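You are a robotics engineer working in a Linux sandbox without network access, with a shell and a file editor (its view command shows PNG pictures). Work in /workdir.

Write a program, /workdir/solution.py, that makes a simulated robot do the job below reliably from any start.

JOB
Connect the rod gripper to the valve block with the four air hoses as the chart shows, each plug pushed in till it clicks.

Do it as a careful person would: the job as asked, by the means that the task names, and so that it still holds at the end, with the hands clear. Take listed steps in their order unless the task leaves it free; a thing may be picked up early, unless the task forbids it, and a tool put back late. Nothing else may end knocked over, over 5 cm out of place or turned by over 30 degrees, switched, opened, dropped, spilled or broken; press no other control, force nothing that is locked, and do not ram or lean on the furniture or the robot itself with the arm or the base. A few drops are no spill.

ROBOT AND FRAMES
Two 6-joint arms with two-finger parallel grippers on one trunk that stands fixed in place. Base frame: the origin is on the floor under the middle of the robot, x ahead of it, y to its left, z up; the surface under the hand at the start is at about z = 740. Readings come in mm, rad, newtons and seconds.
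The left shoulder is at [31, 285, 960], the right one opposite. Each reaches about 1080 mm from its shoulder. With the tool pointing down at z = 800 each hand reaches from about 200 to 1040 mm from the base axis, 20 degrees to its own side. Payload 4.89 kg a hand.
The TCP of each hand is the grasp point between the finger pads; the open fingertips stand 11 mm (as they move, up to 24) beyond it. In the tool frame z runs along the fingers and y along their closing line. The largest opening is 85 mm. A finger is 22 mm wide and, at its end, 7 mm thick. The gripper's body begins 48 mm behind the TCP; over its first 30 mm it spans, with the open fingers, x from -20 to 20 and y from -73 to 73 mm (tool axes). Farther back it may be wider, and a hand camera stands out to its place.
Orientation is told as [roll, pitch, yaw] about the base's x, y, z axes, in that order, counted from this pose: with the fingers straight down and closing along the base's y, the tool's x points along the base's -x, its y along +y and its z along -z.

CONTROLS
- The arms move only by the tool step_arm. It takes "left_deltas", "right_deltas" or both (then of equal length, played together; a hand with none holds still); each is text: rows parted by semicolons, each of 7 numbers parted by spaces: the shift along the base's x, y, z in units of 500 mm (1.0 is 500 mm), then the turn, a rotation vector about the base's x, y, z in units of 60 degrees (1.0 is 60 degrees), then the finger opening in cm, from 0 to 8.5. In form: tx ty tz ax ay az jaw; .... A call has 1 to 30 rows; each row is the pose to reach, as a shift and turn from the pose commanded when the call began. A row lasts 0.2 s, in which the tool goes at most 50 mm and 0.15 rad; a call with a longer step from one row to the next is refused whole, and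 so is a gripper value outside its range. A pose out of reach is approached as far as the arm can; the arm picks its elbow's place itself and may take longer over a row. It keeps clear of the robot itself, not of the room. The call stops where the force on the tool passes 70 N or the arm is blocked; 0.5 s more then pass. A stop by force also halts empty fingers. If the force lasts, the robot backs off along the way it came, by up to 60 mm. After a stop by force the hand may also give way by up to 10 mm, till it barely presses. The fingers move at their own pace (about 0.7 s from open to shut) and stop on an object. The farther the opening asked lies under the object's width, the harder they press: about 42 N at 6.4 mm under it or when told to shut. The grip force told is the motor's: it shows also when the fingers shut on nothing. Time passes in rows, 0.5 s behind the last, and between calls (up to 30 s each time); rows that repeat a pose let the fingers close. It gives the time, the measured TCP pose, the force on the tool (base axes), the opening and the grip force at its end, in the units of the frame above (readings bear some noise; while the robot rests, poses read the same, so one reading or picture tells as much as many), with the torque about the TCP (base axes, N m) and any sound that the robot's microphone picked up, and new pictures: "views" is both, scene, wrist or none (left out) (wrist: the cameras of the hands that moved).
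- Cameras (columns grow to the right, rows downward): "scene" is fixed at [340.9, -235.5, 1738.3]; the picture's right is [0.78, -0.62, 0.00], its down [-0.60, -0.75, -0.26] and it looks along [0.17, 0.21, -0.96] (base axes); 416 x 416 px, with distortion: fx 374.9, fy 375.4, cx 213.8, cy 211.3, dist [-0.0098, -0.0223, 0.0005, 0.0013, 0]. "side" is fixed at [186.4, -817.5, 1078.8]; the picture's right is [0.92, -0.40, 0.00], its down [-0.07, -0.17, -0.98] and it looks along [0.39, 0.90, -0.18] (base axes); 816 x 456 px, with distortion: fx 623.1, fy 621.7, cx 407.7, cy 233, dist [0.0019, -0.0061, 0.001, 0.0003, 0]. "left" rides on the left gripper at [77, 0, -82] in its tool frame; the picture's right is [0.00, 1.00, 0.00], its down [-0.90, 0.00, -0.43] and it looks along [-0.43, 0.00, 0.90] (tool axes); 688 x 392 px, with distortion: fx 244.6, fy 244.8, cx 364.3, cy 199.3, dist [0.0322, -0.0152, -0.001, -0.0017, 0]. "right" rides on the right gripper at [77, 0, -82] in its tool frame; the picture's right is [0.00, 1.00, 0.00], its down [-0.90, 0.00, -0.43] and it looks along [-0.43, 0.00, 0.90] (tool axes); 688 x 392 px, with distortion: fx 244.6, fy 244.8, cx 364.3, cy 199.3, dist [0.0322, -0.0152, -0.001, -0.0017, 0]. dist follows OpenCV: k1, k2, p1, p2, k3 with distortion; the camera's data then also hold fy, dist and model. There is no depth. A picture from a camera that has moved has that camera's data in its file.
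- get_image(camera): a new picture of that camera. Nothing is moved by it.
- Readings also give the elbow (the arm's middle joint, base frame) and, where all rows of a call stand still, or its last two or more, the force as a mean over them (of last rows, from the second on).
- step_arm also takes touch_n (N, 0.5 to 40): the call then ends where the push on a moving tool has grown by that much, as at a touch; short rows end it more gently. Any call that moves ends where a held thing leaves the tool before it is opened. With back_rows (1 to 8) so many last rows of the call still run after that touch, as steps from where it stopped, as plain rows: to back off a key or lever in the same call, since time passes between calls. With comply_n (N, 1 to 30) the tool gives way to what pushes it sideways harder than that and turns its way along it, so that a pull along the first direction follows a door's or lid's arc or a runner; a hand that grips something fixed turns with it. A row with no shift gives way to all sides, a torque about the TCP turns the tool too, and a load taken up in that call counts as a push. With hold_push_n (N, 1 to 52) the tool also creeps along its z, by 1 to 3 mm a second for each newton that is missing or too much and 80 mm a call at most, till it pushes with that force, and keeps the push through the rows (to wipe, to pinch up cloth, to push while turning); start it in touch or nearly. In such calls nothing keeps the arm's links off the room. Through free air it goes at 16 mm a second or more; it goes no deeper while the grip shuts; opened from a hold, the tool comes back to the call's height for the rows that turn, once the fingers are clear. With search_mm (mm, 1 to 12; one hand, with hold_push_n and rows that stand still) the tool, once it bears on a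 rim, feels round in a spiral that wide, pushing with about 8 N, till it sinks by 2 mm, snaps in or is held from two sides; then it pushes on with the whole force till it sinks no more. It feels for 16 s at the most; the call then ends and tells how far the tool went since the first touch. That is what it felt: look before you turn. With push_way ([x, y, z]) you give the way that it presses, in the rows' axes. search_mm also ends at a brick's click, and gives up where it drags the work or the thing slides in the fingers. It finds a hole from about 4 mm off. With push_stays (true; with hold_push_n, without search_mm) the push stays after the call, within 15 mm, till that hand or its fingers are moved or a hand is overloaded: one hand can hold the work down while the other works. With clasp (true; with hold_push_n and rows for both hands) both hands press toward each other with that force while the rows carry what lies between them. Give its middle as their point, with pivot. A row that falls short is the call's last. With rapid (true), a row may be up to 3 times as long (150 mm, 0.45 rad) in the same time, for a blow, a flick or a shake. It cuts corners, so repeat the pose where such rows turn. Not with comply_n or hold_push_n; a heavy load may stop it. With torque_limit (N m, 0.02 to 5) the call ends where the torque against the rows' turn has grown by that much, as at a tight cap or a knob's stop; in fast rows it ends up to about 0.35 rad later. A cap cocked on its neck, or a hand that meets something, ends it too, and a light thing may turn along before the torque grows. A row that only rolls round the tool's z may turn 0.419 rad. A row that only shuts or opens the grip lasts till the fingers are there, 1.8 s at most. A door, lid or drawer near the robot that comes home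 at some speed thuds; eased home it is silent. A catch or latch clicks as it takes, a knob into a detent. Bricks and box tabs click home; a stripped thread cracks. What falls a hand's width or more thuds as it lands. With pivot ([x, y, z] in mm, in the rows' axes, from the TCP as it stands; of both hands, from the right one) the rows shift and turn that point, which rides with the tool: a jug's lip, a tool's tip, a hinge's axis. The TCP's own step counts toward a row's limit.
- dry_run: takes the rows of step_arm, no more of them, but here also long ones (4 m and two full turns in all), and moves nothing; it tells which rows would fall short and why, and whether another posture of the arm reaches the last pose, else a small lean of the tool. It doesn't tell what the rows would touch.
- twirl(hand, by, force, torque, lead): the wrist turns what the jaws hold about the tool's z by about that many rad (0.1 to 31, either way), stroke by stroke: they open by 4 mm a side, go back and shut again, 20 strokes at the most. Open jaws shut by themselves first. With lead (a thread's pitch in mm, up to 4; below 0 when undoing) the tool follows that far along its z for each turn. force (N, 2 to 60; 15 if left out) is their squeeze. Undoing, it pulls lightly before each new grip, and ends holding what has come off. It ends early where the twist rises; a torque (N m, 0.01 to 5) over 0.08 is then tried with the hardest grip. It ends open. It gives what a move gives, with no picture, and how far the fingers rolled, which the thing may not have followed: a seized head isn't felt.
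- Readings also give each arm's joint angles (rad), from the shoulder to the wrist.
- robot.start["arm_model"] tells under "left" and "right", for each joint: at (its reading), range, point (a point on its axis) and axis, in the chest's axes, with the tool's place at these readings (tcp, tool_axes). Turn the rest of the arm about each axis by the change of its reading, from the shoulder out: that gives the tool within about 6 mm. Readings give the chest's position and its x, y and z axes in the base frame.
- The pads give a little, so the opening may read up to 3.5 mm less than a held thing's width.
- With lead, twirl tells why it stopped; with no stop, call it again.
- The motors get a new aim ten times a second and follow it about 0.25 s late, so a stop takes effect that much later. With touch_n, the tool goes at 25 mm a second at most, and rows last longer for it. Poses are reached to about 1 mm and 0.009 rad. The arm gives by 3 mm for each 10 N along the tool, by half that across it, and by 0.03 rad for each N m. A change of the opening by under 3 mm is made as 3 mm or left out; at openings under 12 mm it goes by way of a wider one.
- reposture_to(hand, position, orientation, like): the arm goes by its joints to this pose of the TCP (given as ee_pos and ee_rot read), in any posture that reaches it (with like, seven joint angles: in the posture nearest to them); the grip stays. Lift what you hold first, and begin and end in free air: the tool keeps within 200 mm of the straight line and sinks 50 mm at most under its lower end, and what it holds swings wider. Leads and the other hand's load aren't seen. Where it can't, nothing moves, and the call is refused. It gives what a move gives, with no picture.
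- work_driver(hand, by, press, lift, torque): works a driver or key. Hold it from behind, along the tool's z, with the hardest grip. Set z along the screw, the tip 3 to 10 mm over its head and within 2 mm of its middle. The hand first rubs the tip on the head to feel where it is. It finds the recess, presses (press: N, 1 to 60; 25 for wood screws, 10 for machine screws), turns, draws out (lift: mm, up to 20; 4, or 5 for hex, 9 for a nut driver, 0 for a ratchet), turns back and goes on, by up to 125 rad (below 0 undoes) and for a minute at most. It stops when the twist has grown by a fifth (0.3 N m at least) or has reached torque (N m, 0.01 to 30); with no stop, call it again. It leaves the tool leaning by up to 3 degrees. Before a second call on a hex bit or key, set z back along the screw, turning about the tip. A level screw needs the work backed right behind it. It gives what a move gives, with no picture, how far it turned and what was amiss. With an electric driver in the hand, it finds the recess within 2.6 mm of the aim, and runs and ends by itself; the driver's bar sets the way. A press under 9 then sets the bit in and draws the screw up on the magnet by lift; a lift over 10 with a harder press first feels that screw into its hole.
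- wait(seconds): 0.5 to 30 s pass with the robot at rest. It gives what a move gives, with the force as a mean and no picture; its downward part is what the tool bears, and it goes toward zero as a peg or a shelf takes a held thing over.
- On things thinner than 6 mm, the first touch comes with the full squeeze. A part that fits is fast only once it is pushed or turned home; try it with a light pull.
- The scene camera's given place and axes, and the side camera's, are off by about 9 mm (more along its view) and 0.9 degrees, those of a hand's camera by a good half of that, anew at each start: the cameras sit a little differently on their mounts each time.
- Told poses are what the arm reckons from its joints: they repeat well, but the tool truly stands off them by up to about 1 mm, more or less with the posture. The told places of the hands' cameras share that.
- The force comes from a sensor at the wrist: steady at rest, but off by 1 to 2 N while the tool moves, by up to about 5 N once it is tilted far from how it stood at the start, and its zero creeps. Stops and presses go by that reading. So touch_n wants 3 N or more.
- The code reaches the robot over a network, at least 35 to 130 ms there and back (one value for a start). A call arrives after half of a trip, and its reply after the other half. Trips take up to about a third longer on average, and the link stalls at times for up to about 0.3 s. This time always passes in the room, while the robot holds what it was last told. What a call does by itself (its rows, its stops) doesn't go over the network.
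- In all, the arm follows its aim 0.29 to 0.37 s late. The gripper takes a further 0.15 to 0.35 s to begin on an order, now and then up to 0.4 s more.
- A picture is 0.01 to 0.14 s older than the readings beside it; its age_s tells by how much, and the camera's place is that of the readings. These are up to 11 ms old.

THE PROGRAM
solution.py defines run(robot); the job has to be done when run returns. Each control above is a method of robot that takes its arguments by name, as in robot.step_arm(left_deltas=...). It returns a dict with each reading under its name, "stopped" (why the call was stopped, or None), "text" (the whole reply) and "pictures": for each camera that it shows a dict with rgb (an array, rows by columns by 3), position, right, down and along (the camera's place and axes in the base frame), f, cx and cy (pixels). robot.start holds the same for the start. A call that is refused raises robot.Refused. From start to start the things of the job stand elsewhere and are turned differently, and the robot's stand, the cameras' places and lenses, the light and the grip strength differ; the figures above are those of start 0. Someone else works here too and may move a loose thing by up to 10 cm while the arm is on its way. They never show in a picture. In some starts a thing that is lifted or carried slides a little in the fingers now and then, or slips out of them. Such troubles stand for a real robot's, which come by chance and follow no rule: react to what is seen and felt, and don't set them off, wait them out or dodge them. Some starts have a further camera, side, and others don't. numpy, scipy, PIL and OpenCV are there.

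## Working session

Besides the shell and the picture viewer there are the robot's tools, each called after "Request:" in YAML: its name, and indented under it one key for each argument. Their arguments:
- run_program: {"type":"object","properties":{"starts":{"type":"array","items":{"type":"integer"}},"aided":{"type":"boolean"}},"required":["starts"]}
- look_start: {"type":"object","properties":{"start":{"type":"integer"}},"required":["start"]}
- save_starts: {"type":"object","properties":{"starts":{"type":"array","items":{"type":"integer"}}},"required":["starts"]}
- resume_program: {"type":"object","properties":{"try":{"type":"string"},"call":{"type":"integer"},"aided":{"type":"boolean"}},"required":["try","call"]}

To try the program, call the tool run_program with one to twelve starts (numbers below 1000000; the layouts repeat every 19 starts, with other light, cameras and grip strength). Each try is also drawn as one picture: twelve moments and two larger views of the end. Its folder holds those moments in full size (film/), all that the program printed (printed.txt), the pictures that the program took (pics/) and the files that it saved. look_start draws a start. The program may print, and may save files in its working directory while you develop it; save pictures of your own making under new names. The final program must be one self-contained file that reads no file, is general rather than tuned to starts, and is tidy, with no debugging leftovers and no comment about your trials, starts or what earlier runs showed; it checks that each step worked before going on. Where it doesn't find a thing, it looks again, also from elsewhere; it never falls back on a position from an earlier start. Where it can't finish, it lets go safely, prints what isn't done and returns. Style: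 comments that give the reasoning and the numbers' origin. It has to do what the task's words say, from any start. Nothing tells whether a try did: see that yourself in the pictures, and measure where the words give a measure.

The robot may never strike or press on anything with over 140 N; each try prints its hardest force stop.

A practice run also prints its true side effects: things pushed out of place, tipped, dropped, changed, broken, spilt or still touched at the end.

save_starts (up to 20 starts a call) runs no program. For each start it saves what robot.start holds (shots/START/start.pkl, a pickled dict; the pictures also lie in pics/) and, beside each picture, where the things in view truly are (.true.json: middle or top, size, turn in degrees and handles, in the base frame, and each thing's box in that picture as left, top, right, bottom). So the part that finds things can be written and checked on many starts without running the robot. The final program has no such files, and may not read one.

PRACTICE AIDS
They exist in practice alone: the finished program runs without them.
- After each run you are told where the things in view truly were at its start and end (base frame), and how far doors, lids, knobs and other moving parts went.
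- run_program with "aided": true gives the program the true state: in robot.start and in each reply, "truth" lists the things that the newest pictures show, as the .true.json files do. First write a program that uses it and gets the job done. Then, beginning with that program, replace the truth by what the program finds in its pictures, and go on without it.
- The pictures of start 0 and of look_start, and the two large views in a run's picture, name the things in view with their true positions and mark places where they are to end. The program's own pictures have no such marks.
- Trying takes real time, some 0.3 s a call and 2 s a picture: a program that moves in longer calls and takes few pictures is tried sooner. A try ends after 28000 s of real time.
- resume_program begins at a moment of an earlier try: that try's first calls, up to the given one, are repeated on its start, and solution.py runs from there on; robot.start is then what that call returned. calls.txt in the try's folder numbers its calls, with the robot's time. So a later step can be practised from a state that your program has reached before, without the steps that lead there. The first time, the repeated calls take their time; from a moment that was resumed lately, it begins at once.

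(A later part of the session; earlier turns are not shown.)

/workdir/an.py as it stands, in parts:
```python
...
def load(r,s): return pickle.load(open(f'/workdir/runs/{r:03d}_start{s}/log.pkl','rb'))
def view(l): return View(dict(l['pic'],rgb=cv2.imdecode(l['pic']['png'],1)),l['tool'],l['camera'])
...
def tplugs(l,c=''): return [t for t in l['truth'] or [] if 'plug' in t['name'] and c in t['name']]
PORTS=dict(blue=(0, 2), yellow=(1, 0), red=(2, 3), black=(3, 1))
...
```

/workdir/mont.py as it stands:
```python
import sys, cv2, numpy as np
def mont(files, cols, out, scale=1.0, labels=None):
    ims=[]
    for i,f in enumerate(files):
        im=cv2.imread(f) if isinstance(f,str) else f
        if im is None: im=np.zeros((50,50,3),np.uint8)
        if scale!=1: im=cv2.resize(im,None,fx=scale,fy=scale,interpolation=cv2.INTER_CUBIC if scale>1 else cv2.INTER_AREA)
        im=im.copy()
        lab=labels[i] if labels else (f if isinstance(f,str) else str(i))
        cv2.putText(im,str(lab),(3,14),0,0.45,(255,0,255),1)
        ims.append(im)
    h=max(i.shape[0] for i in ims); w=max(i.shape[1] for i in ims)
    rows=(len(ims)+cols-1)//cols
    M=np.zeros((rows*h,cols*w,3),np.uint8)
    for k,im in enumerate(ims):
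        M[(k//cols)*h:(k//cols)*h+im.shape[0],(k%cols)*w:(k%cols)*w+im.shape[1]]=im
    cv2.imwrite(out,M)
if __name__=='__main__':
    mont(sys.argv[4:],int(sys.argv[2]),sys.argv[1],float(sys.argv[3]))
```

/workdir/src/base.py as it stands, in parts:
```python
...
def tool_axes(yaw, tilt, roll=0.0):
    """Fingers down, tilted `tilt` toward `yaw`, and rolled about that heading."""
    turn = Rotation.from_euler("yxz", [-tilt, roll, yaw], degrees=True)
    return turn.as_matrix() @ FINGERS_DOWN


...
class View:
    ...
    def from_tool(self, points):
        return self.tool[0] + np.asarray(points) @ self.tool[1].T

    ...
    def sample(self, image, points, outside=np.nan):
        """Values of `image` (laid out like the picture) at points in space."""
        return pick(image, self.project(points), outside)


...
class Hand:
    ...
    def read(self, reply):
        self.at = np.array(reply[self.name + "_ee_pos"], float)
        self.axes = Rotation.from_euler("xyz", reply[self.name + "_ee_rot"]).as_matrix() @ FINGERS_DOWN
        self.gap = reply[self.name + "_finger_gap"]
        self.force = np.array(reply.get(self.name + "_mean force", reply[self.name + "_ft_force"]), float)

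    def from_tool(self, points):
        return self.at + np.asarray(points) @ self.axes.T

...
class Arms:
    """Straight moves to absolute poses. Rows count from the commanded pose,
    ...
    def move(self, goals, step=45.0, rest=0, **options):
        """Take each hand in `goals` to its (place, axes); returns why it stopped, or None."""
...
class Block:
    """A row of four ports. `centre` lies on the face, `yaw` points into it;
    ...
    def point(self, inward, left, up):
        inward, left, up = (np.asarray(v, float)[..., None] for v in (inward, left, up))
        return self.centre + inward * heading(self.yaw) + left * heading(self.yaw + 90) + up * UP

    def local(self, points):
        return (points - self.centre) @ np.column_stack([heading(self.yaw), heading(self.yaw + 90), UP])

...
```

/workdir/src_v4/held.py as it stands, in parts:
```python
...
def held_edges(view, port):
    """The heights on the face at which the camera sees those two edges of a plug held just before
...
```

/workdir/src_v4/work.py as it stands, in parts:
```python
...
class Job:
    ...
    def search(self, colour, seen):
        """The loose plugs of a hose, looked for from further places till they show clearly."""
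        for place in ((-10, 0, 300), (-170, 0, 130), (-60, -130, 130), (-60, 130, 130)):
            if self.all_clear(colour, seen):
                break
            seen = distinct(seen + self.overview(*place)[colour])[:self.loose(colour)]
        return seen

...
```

View /workdir/v/a.png

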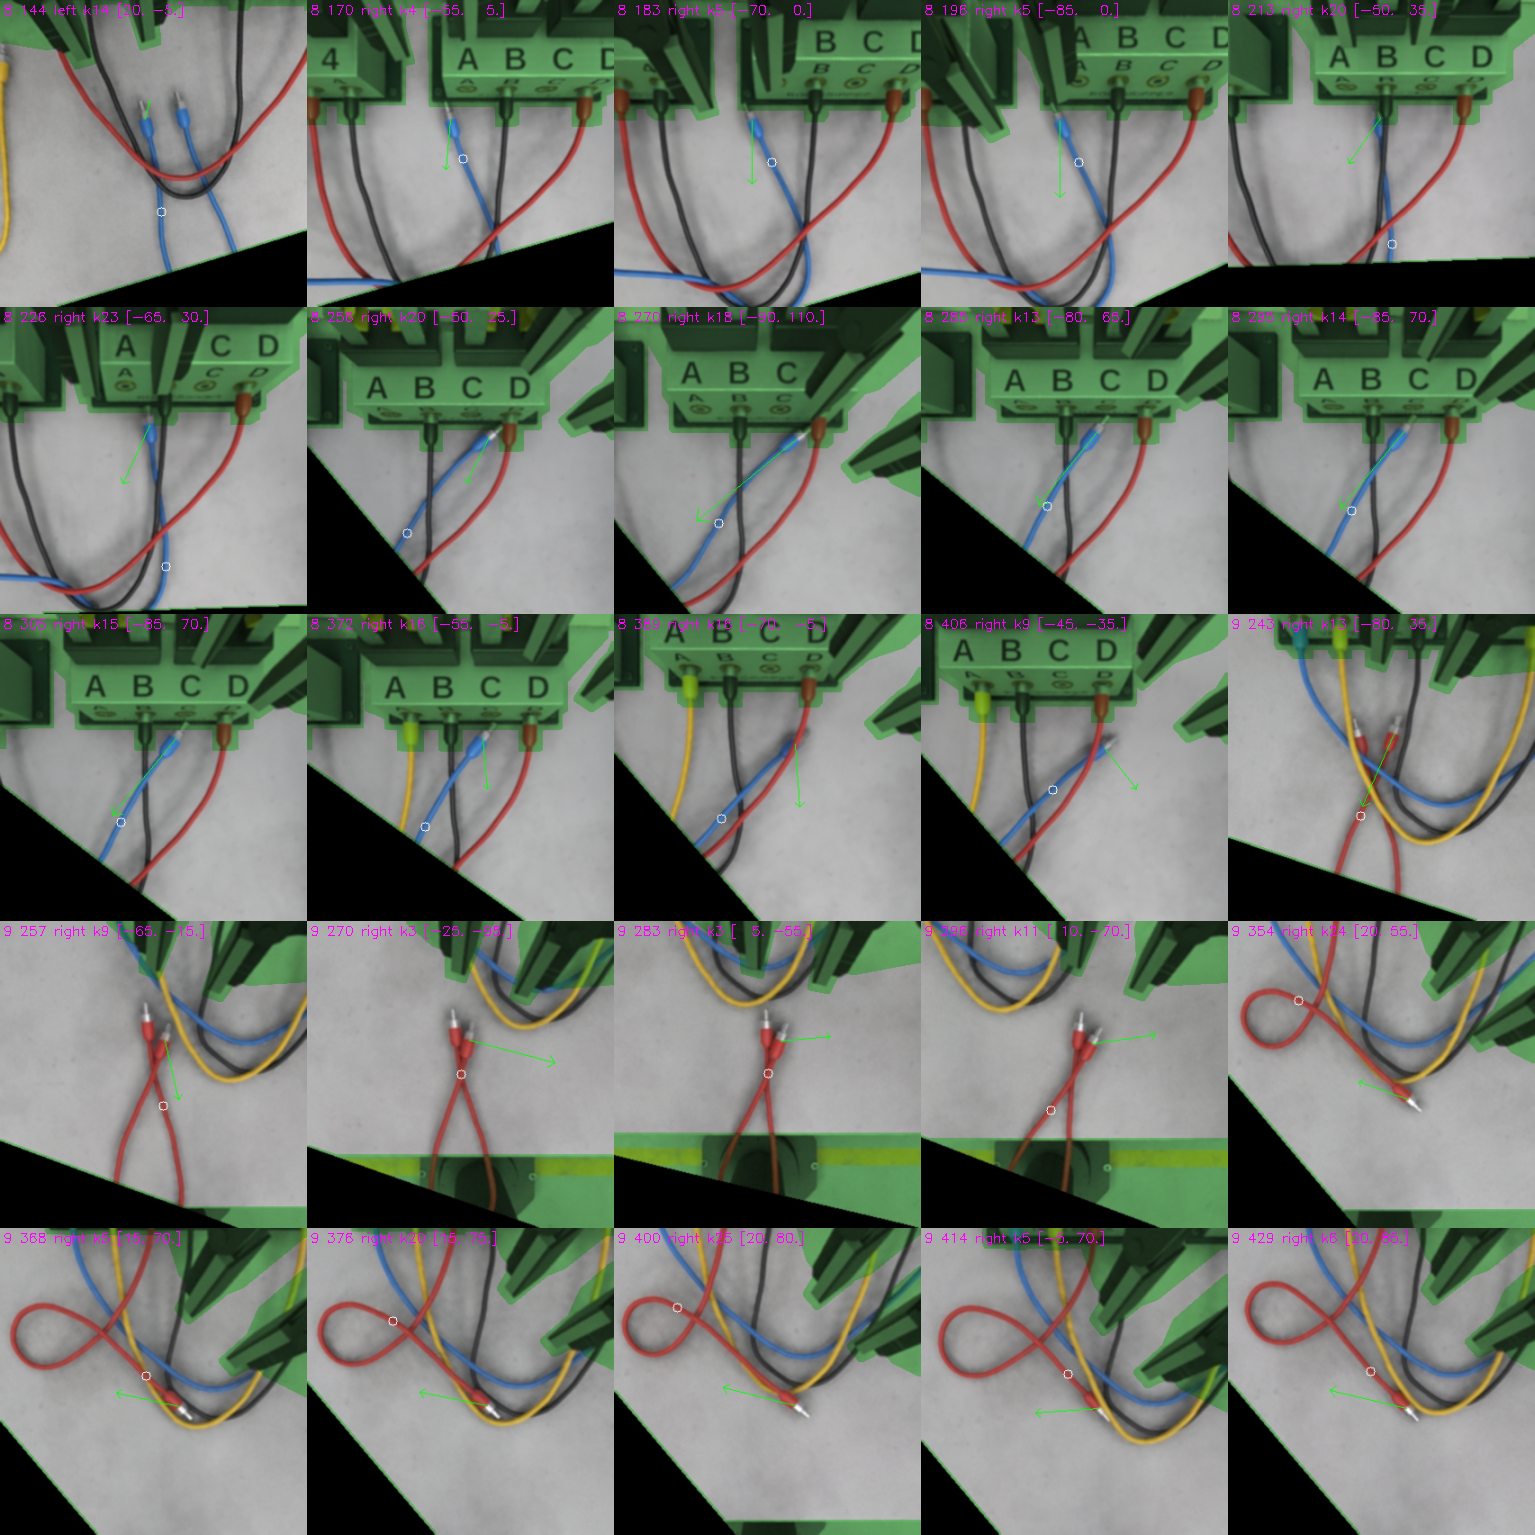

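```bash
cd /workdir && cat > src/exp3.py <<'E'


def run(robot):
    arms = Arms(robot); R, L = arms.right, arms.left
    out = []
    arms.move({L: ([450, 150, 930], tool_axes(0, 7)), R: ([450, -400, 930], tool_axes(0, 7))}, rest=2)
    for z in (765, 930, 1030):
        for yaw in (-120, -90, -60, 0, 60, 90):
            for x in (175, 200, 225, 250, 275, 300):
                ax = tool_axes(yaw, 7)
                for k, ys in enumerate((range(150, 651, 25), range(150, -201, -25))):
                    rows = ";".join(L.rows(np.array([x, y, z]), ax, 1, 0) for y in ys)
                    try: t = robot.dry_run(left_deltas=rows)["text"]
                    except robot.Refused as e: t = "REF " + str(e)
                    out.append(f"{k} {z} {yaw} {x} | {t}")
    open("dry.txt", "w").write("\n".join(out))
E
cat src/base.py src/exp3.py > solution.py
```

```text
(no output)
```

Request:
run_program:
  starts: [2]
  aided: true

```text
start 2: the program ran to its end; ended at 16 s after 217 calls; force stops 0; side effects: none; picture: runs/016_start2/film.png
truly, at the start (base frame, mm): blue air hose middle [320.0, -156.0, 746.0]; blue hose plug middle [438.0, -115.0, 747.0], turned -62.0 degrees; blue hose plug middle [460.0, -150.0, 747.0], turned -63.0 degrees; yellow air hose middle [364.0, 203.0, 743.0]; yellow hose plug middle [484.0, 139.0, 747.0], turned -127.0 degrees; yellow hose plug middle [458.0, 105.0, 747.0], turned -127.0 degrees; red air hose middle [308.0, -8.0, 743.0]; red hose plug middle [439.0, 28.0, 747.0], turned -84.0 degrees; red hose plug middle [444.0, -14.0, 747.0], turned -84.0 degrees; black air hose middle [266.0, -218.0, 743.0]; black hose plug middle [391.0, -200.0, 747.0], turned -95.0 degrees; black hose plug middle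 [408.0, -233.0, 747.0], turned -90.0 degrees; hose chart middle [799.0, -80.0, 928.0], turned -86.0 degrees
truly, at the end (base frame, mm): blue air hose middle [320.0, -156.0, 746.0]; blue hose plug middle [438.0, -115.0, 747.0], turned -62.0 degrees; blue hose plug middle [460.0, -150.0, 747.0], turned -63.0 degrees; yellow air hose middle [364.0, 203.0, 743.0]; yellow hose plug middle [484.0, 139.0, 747.0], turned -127.0 degrees; yellow hose plug middle [458.0, 105.0, 747.0], turned -127.0 degrees; red air hose middle [308.0, -8.0, 743.0]; red hose plug middle [439.0, 28.0, 747.0], turned -84.0 degrees; red hose plug middle [444.0, -14.0, 747.0], turned -84.0 degrees; black air hose middle [266.0, -218.0, 743.0]; black hose plug middle [391.0, -200.0, 747.0], turned -95.0 degrees; black hose plug middle [408.0, -233.0, 747.0], turned -90.0 degrees; hose chart middle [799.0, -80.0, 928.0], turned -86.0 degrees
```

```bash
cd /workdir && python - <<'E'
import re,collections
T=collections.OrderedDict()
for l in open('runs/016_start2/dry.txt'):
    k,t=l.split(' | ',1); k=k.split()
    m=re.search(r'short: row ([\d, ]+)\(row \d+: (.*?);',t)
    bad=set(map(int,re.findall(r'\d+',m.group(1)))) if m else set()
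    ys=list(range(150,651,25)) if k[0]=='0' else list(range(150,-201,-25))
    T.setdefault(tuple(k[1:3]),{}).setdefault(k[3],{}).update({y:(i+1 not in bad) for i,y in enumerate(ys)})
print('least x for y=',*['%4d'%y for y in range(-200,651,50)])
for k,v in T.items():
    print('%5s %5s   '%k,*['%4s'%next((x for x in v if all(v[z][y] for z in v if int(z)>=int(x))),'-') for y in range(-200,651,50)])
E
```

```text
least x for y= -200 -150 -100  -50    0   50  100  150  200  250  300  350  400  450  500  550  600  650
  765  -120     250  250  250  250  250  250  250  225  250  300    -    -    -    -    -    -    -    -
  765   -90     250  250  250  250  250  250  250  250  275  300    -    -    -    -    -    -    -    -
  765   -60     250  250  250  250  250  250  250  250  275    -    -    -    -    -    -    -    -    -
  765     0     225  200  200  200  200  200  200  200  275    -    -    -    -    -    -    -    -    -
  765    60     250  250  250  250  250  250  250  250  250  275    -    -    -    -    -    -    -    -
  765    90     250  250  250  250  250  250  250  250  250  250  300    -    -    -    -    -    -    -
  930  -120     200  175  175  175  175  175  175  175  175  225  250  250  250  250  275    -    -    -
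  930   -90     200  175  175  175  175  175  175  175  175  225  275  275  300  300  300  300  300  300
  930   -60     250  175  175  175  175  175  175  175  175  200  275  300  300  300  300  300  300  300
  930     0     250  175  175  175  175  175  175  175  175  200  250  275  275  275  300  300  300  300
  930    60     250  225  175  175  175  175  175  175  175  175  200  250  275  275  275  275  275  275
  930    90     225  200  175  175  175  175  175  175  175  175  225  250  250  250  250  250  250  250
 1030  -120     175  175  175  175  175  175  175  175  175  175  200  225  225  250  275    -    -    -
 1030   -90     200  175  175  175  175  175  175  175  175  175  225  250  250  250  250  250  250  250
 1030   -60     225  175  175  175  175  175  175  175  175  175  225  250  275  275  275  275  275  275
 1030     0     200  175  175  175  175  175  175  175  175  175  175  225  250  275  300  300  300  300
 1030    60     200  175  175  175  175  175  175  175  175  175  175  200  225  250  275  275  275  275
 1030    90     200  175  175  175  175  175  175  175  175  175  175  200  200  225  250  250  250  250
```

```bash
cd /workdir && python - <<'E'
import re,glob
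for s in (0,3,7,9,5,16):
    N=[l for l in open(f'runs/015_start{s}/notes.txt').read().splitlines() if re.search(r' (gauge|entered|pushed|held|before) ',l)]
    G=[]
    for l in N:
        if ' gauge ' in l: G.append([l])
        elif G and ' held ' not in l and ' before ' not in l: G[-1].append(l)
    for i,g in enumerate(G):
        bad=lambda g: not any('snap' in l for l in g)
        if bad(g) or (i and bad(G[i-1])):
            print(s,re.sub(r' t\d+ gauge','',g[0]),'|',' '.join(re.sub(r'^\d+ t\d+ (entered|pushed \S+ \[.*?\]) ','',l) for l in g[1:]).replace(', ',' '))
E
```

```text
0 110 red left tiperr[3.0 -0.5] pitch 5 -4.50 [2.6, -10.0] [5.9, 2.1, 1.0] | 
0 126 red right tiperr[-0.0 -0.4] pitch 0 0.00 [-1.4, -17.4] [0.2, 0.1, -0.0] | 6.34 [-5.0 -1.4 0.9] 12.95 [-16.3 -1.1 1.8] snap
0 235 yellow left tiperr[1.5 -3.3] pitch 0 0.00 [-0.2, -17.6] [-0.7, -0.2, 4.4] | 0.50 [-18.3 1.6 6.0]
0 244 yellow left tiperr[0.9 -0.2] pitch 1 4.50 [1.4, -13.6] [-0.3, -0.1, -0.1] | 0.50 [-19.6 2.8 6.6]
0 251 yellow left tiperr[1.4 -0.4] pitch 1 0.00 [-0.8, -15.8] [-0.3, -0.1, -0.2] | 5.19 [-5.0 0.2 -3.7] 12.00 [-12.6 0.2 1.0] snap
3 323 yellow left tiperr[1.6 -4.0] pitch 0 0.00 [-0.6, -20.0] [-1.1, -0.3, 6.4] | -0.40 [-19.4 1.0 5.8]
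3 332 yellow left tiperr[0.7 0.0] pitch 1 4.50 [-0.6, -17.4] [-0.9, -0.3, 1.1] | 4.30 [-11.4 1.8 4.7] 12.32 [-11.9 0.1 -1.6] snap
7 227 yellow right tiperr[0.8 -4.5] pitch 2 0.00 [2.4, -16.2] [-0.6, -0.2, 8.9] | 0.48 [-17.1 -1.9 4.6]
7 236 yellow right tiperr[0.2 -0.4] pitch 2 4.50 [-1.4, -16.6] [-0.4, -0.1, 1.5] | 1.81 [-14.1 -0.6 5.3]
7 243 yellow right tiperr[-0.2 -0.6] pitch 2 0.00 [-1.6, -16.8] [-0.2, -0.1, 1.5] | 4.36 [-6.1 1.2 -2.6] 9.30 [-16.5 0.1 -0.0]  13.40 [-17.2 -1.2 1.8] snap
9 48 black left tiperr[0.7 -3.9] pitch 1 0.00 [1.4, -17.8] [-0.5, -0.1, 7.5] | 0.17 [-19.0 4.2 6.1]
9 57 black left tiperr[0.4 -2.5] pitch 1 4.50 [1.0, -17.0] [-0.3, -0.1, 5.1] | -0.13 [-17.3 1.6 4.2]
9 66 black left tiperr[0.3 -0.4] pitch 1 4.50 [0.2, -15.6] [-0.2, -0.0, 0.3] | 3.98 [-6.3 1.2 -1.3] 8.39 [-16.0 1.1 -1.6]  13.03 [-15.2 1.2 -0.2] snap
9 197 yellow left tiperr[0.1 -3.5] pitch 0 0.00 [0.0, -18.4] [-0.7, -0.2, 5.5] | 1.08 [-17.9 3.3 7.0]
9 206 yellow left tiperr[0.4 -0.2] pitch -1 4.50 [-1.0, -16.6] [-0.3, -0.1, -0.5] | 1.48 [-14.1 2.0 4.3]
9 213 yellow left tiperr[-0.6 0.5] pitch 2 0.00 [-0.6, -16.6] [-0.4, -0.1, 0.5] | 3.83 [-6.4 -0.4 -3.0] 8.73 [-17.1 0.4 0.0]  13.24 [-19.5 2.5 0.8] snap
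5 360 blue right tiperr[-3.8 1.8] pitch -10 4.50 [-1.2, -11.0] [1.1, 0.4, -8.7] | 5.56 [-3.8 0.9 -2.5] 10.08 [-19.4 0.3 -0.4]  11.78 [-30.6 -0.4 3.0]  12.07 [-35.3 -1.0 1.8] 
5 370 blue right tiperr[-3.7 1.4] pitch -14 0.00 [-2.4, -10.6] [1.1, 0.4, -12.2] | 5.96 [-5.1 1.1 0.6] 9.55 [-25.6 -0.3 2.6]  10.25 [-33.0 -1.9 3.8]  10.23 [-33.3 2.3 0.1] 
5 380 blue right tiperr[-3.2 1.6] pitch -15 0.00 [-1.4, -9.6] [0.8, 0.3, -12.6] | 3.94 [-8.1 1.2 -3.2] 10.13 [-17.2 -1.7 -4.6]  15.61 [-18.1 0.3 -0.7] snap
16 142 red left tiperr[-0.4 0.4] pitch -5 0.00 [-2.0, -15.4] [1.1, 0.3, -4.0] | 4.76 [-6.9 -0.5 1.7] 8.80 [-22.8 1.4 1.3]  9.27 [-30.8 0.9 2.6]  9.46 [-32.6 -1.1 0.8] 
16 152 red left tiperr[-1.0 -0.2] pitch -8 0.00 [-1.8, -14.0] [1.7, 0.5, -6.4] | 2.41 [-14.4 1.5 4.4]
16 159 red left tiperr[-0.8 0.6] pitch -6 0.00 [0.0, -12.8] [1.7, 0.5, -5.0] | 4.81 [-7.7 0.2 -3.8] 9.83 [-20.1 -0.5 0.0]  13.93 [-23.6 -0.5 0.1] snap
16 333 yellow right tiperr[-3.5 2.1] pitch -14 9.00 [1.8, -7.2] [1.6, 0.5, -12.9] | 5.58 [-3.8 -0.6 -2.3] 11.28 [-17.3 -0.7 -2.2]  12.75 [-31.0 -1.6 -0.8]  13.15 [-33.2 -2.1 1.2] 
16 343 yellow right tiperr[-3.9 2.8] pitch -16 0.00 [-2.2, -10.6] [1.7, 0.5, -14.1] | 6.33 [-3.1 -1.0 -0.5] 10.47 [-23.4 -1.7 1.1]  11.28 [-31.0 0.2 1.9]  11.40 [-33.3 -1.5 0.4] 
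16 353 yellow right tiperr[-3.6 2.0] pitch -17 0.00 [-2.0, -10.2] [1.5, 0.5, -14.7] | 4.18 [-9.3 0.1 0.6] 4.22 [-33.2 -2.3 2.6]  4.19 [-33.5 0.2 1.7]  4.22 [-34.4 -0.4 0.4] 
```

```bash
cd /workdir && cat > g1.py <<'E'
exec(open('/workdir/an.py').read())
import re
def samples(r):
    out=[]
    for d in sorted(glob.glob(f'runs/{r:03d}_start*')):
        s=int(d.split('start')[1]); L=load(r,s)
        for i,l in enumerate(L['views']):
            if l['who'][-1]=='gauge' and l['holding']:
                rr=l['cam']=='right'; b=Block(*l['blocks'][rr]); v=view(l)
                T=tplugs(l); 
                if not T: continue
                t=min(T,key=lambda t:np.linalg.norm(v.from_tool([-10,0,17])-t['centre'])); c=t['name'].split()[0]
                if np.linalg.norm(v.from_tool([-10,0,17])-t['centre'])>15: continue
                out.append((s,l,Block(b.port(PORTS[c][rr]),b.yaw),t))
    return out
if __name__=='__main__':
    S=samples(15); ims=[];labs=[]; print(len(S),S[0][3])
    hs,ac=np.arange(9,-26,-0.2),np.arange(-8,8.1,0.2)
    for s,l,port,t in S:
        v=view(l); p=np.radians(t['tilt']-90); tip=port.local(np.array(t['centre'])+21*np.array([np.cos(p),0,np.sin(p)]))
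        e=held_edges(v,port); eye=port.local(v.at); q=tip+[-1,0,3]; want=eye[2]-eye[0]*(q[2]-eye[2])/(q[0]-eye[0])
        if e is not None and abs(e[0]-max(want,-4))>1.8 or (s,l['n']) in((5,360),(5,359),(16,141),(16,332),(1,48)):
            im=v.sample(v.rgb,port.point(0,ac,hs[:,None]),0); o=np.clip(im*230/np.percentile(im,99),0,255).astype(np.uint8)[...,::-1].copy()
            for q in e or []: k=int((9-q)*5); cv2.line(o,(0,k),(15,k),(0,255,0))
            k=int((9-want)*5); cv2.line(o,(65,k),(80,k),(0,0,255)); ims.append(o); labs.append(f"{s} {l['n']}")
            print(s,l['n'],np.round(e,1),round(want,1),tip,t.get('turn',t.get('yaw')))
    mont(ims,10,'v/a.png',1.8,labs)
E
python g1.py
```

```text
124 {'name': 'blue hose plug', 'centre': [640.0, 118.0, 786.0], 'size': [14.0, 14.0, 42.0], 'yaw': -90.0, 'tilt': 90, 'foot_top_z': [779.0, 793.0]}
0 235 [ -0.2 -17.6] -2.3 [-4.9 -0.3 -1. ] -90.0
16 353 [ -2.  -10.2] -3.8 [-9.  -0.2  1.4] -87.0
3 323 [ -0.6 -20. ] -3.1 [-5.  -0.5 -1.4] -90.0
5 61 [ -2.2 -17.2] -4.1 [-5.8 -0.1 -2.2] -90.0
5 360 [ -1.2 -11. ] -2.6 [-8.2  0.9  1.2] -91.0
7 227 [  2.4 -16.2] -1.3 [-5.9  0.4  0.5] -90.0
8 61 [ -0.6 -14.8] -2.9 [-5.5  0.4 -1.4] -90.0
8 240 [ -2.  -15.8] -4.1 [-6.4 -0.6 -2. ] -89.0
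8 342 [ -0.8 -14.6] -2.9 [-5.4 -0.6 -1.4] -90.0
9 48 [  1.4 -17.8] -1.7 [-5.9  0.8  0.4] -90.0
9 57 [  1. -17.] -1.0 [-4.9 -0.2  0.4] -90.0
9 197 [  0.  -18.4] -3.3 [-6.   0.8 -1. ] -89.0
```

View /workdir/v/a.png

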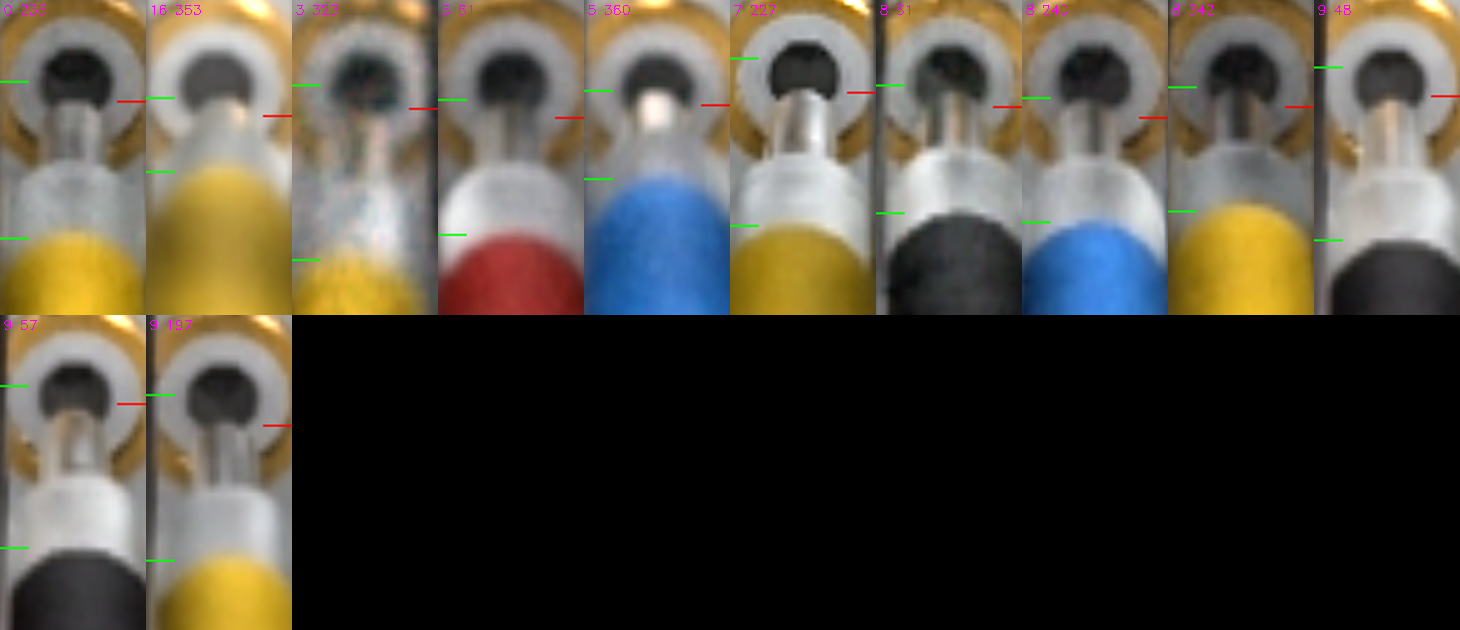

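```bash
cd /workdir && cat > g2.py <<'E'
exec(open('/workdir/g1.py').read().split("if __name__")[0])
hs,ac=np.arange(9,-30,-0.2),np.arange(-8,8.1,0.2)
if not os.path.exists('g2.pkl'):
    D=[]
    for s,l,port,t in samples(15):
        v=view(l); p=np.radians(t['tilt']-90); tip=port.local(np.array(t['centre'])+21*np.array([np.cos(p),0,np.sin(p)]))
        eye=port.local(v.at); q=tip+[-1,0,3]
        D.append((v.sample(v.rgb,port.point(0,ac,hs[:,None]),0),eye[2]-eye[0]*(q[2]-eye[2])/(q[0]-eye[0]),s))
    for l,im,a,e in pickle.load(open('face.pkl','rb')):
        v=view(l); r=l['cam']=='right'; b=Block(*l['blocks'][r]); port=Block(b.port(PORTS[l['colour']][r]),b.yaw)
        eye=port.local(v.at); q=port.local(v.from_tool(l['c']+21*l['u']))+[-1,0,3]
        D.append((v.sample(v.rgb,port.point(0,ac,hs[:,None]),0),eye[2]-eye[0]*(q[2]-eye[2])/(q[0]-eye[0]),-1))
    pickle.dump(D,open('g2.pkl','wb'))
D=pickle.load(open('g2.pkl','rb'))
def field(f): return np.median(f[abs(hs-1)<3][:,abs(abs(ac)-5.85)<0.65].mean(2))
def steep(f,w,mode,sg):
    g=f[:,abs(ac)<w].mean(2); line=g.mean(1) if mode=='mean' else g.max(1) if mode=='max' else np.percentile(g,75,axis=1)
    r=ndimage.gaussian_filter1d(line,sg,order=1); k=np.where(abs(hs+0.7)<4,r,-9).argmax()
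    d=f[:,abs(ac)<1.6].mean((1,2)); dk=np.where(abs(hs-1.3)<2.3,d,9).min()
    return None if dk>0.55*field(f) else hs[k]
def thr(f,w,mode,th):
    g=f[:,abs(ac)<w].mean(2); line=g.mean(1) if mode=='mean' else g.max(1) if mode=='max' else np.percentile(g,75,axis=1)
    k=np.where(abs(hs-1.3)<2.3,line,9).argmin(); F=field(f)
    if line[k]>0.6*F: return None
    return hs[k+np.argmax(line[k:]>line[k]+th*(F-line[k]))]
for name,fn,args in [('steep',steep,a) for a in itertools.product((1.6,2.2,2.8),('mean','p75','max'),(2,))]+[('thr',thr,a) for a in itertools.product((1.6,2.2),('mean','max'),(0.35,0.5))]:
    E=[];none=0;late=0
    for f,want,s in D:
        e=fn(f,*args)
        if e is None: none+=want<1.5
        elif want>4.5: late+=1
        else: E.append(e-max(want,-3.8))
    E=np.array(E); m=np.median(E); print(name,args,len(E),none,late,'bias %.2f sd %.2f'%(m,E.std()),np.sort(E-m)[[0,1,2,-3,-2,-1]])
E
python g2.py
```

```text
steep (1.6, 'mean', 2) 295 2 0 bias -0.09 sd 1.39 [-8.6 -7.7 -7.1  1.8  1.9  2. ]
steep (1.6, 'p75', 2) 295 2 0 bias -0.05 sd 1.14 [-8.7 -7.3 -6.5  1.8  1.9  2.1]
steep (1.6, 'max', 2) 295 2 0 bias -0.07 sd 0.91 [-6.5 -5.6 -2.2  1.9  1.9  1.9]
steep (2.2, 'mean', 2) 295 2 0 bias -0.19 sd 1.34 [-8.5 -7.6 -7.2  1.9  1.9  2. ]
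steep (2.2, 'p75', 2) 295 2 0 bias -0.13 sd 1.08 [-8.6 -6.4 -5.9  1.9  1.9  1.9]
steep (2.2, 'max', 2) 295 2 0 bias -0.17 sd 0.87 [-6.6 -2.1 -2.1  1.9  1.9  2. ]
steep (2.8, 'mean', 2) 295 2 0 bias -0.29 sd 1.35 [-8.4 -7.5 -7.1  1.9  1.9  2. ]
steep (2.8, 'p75', 2) 295 2 0 bias -0.23 sd 1.01 [-6.5 -5.8 -5.4  1.8  2.   2. ]
steep (2.8, 'max', 2) 295 2 0 bias -0.26 sd 1.01 [-6.5 -5.8 -5.4  2.   2.1  2.1]
thr (1.6, 'mean', 0.35) 295 2 1 bias -0.05 sd 0.78 [-2.8 -2.1 -1.9  1.9  1.9  2. ]
thr (1.6, 'mean', 0.5) 295 2 1 bias -0.43 sd 1.11 [-4.9 -4.8 -4.7  2.   2.   2.1]
thr (1.6, 'max', 0.35) 293 3 0 bias 0.11 sd 0.75 [-2.1 -2.  -2.   1.8  1.9  1.9]
thr (1.6, 'max', 0.5) 293 3 0 bias -0.12 sd 0.78 [-2.5 -2.2 -2.1  1.9  1.9  2. ]
thr (2.2, 'mean', 0.35) 295 2 0 bias -0.11 sd 0.75 [-2.5 -2.  -2.   1.9  1.9  1.9]
thr (2.2, 'mean', 0.5) 295 2 0 bias -0.44 sd 0.93 [-4.9 -4.4 -3.5  1.8  1.9  1.9]
thr (2.2, 'max', 0.35) 290 4 0 bias 0.09 sd 0.75 [-2.2 -2.1 -2.   1.9  1.9  1.9]
thr (2.2, 'max', 0.5) 290 4 0 bias -0.14 sd 0.77 [-2.2 -2.1 -2.   1.9  1.9  2. ]
```

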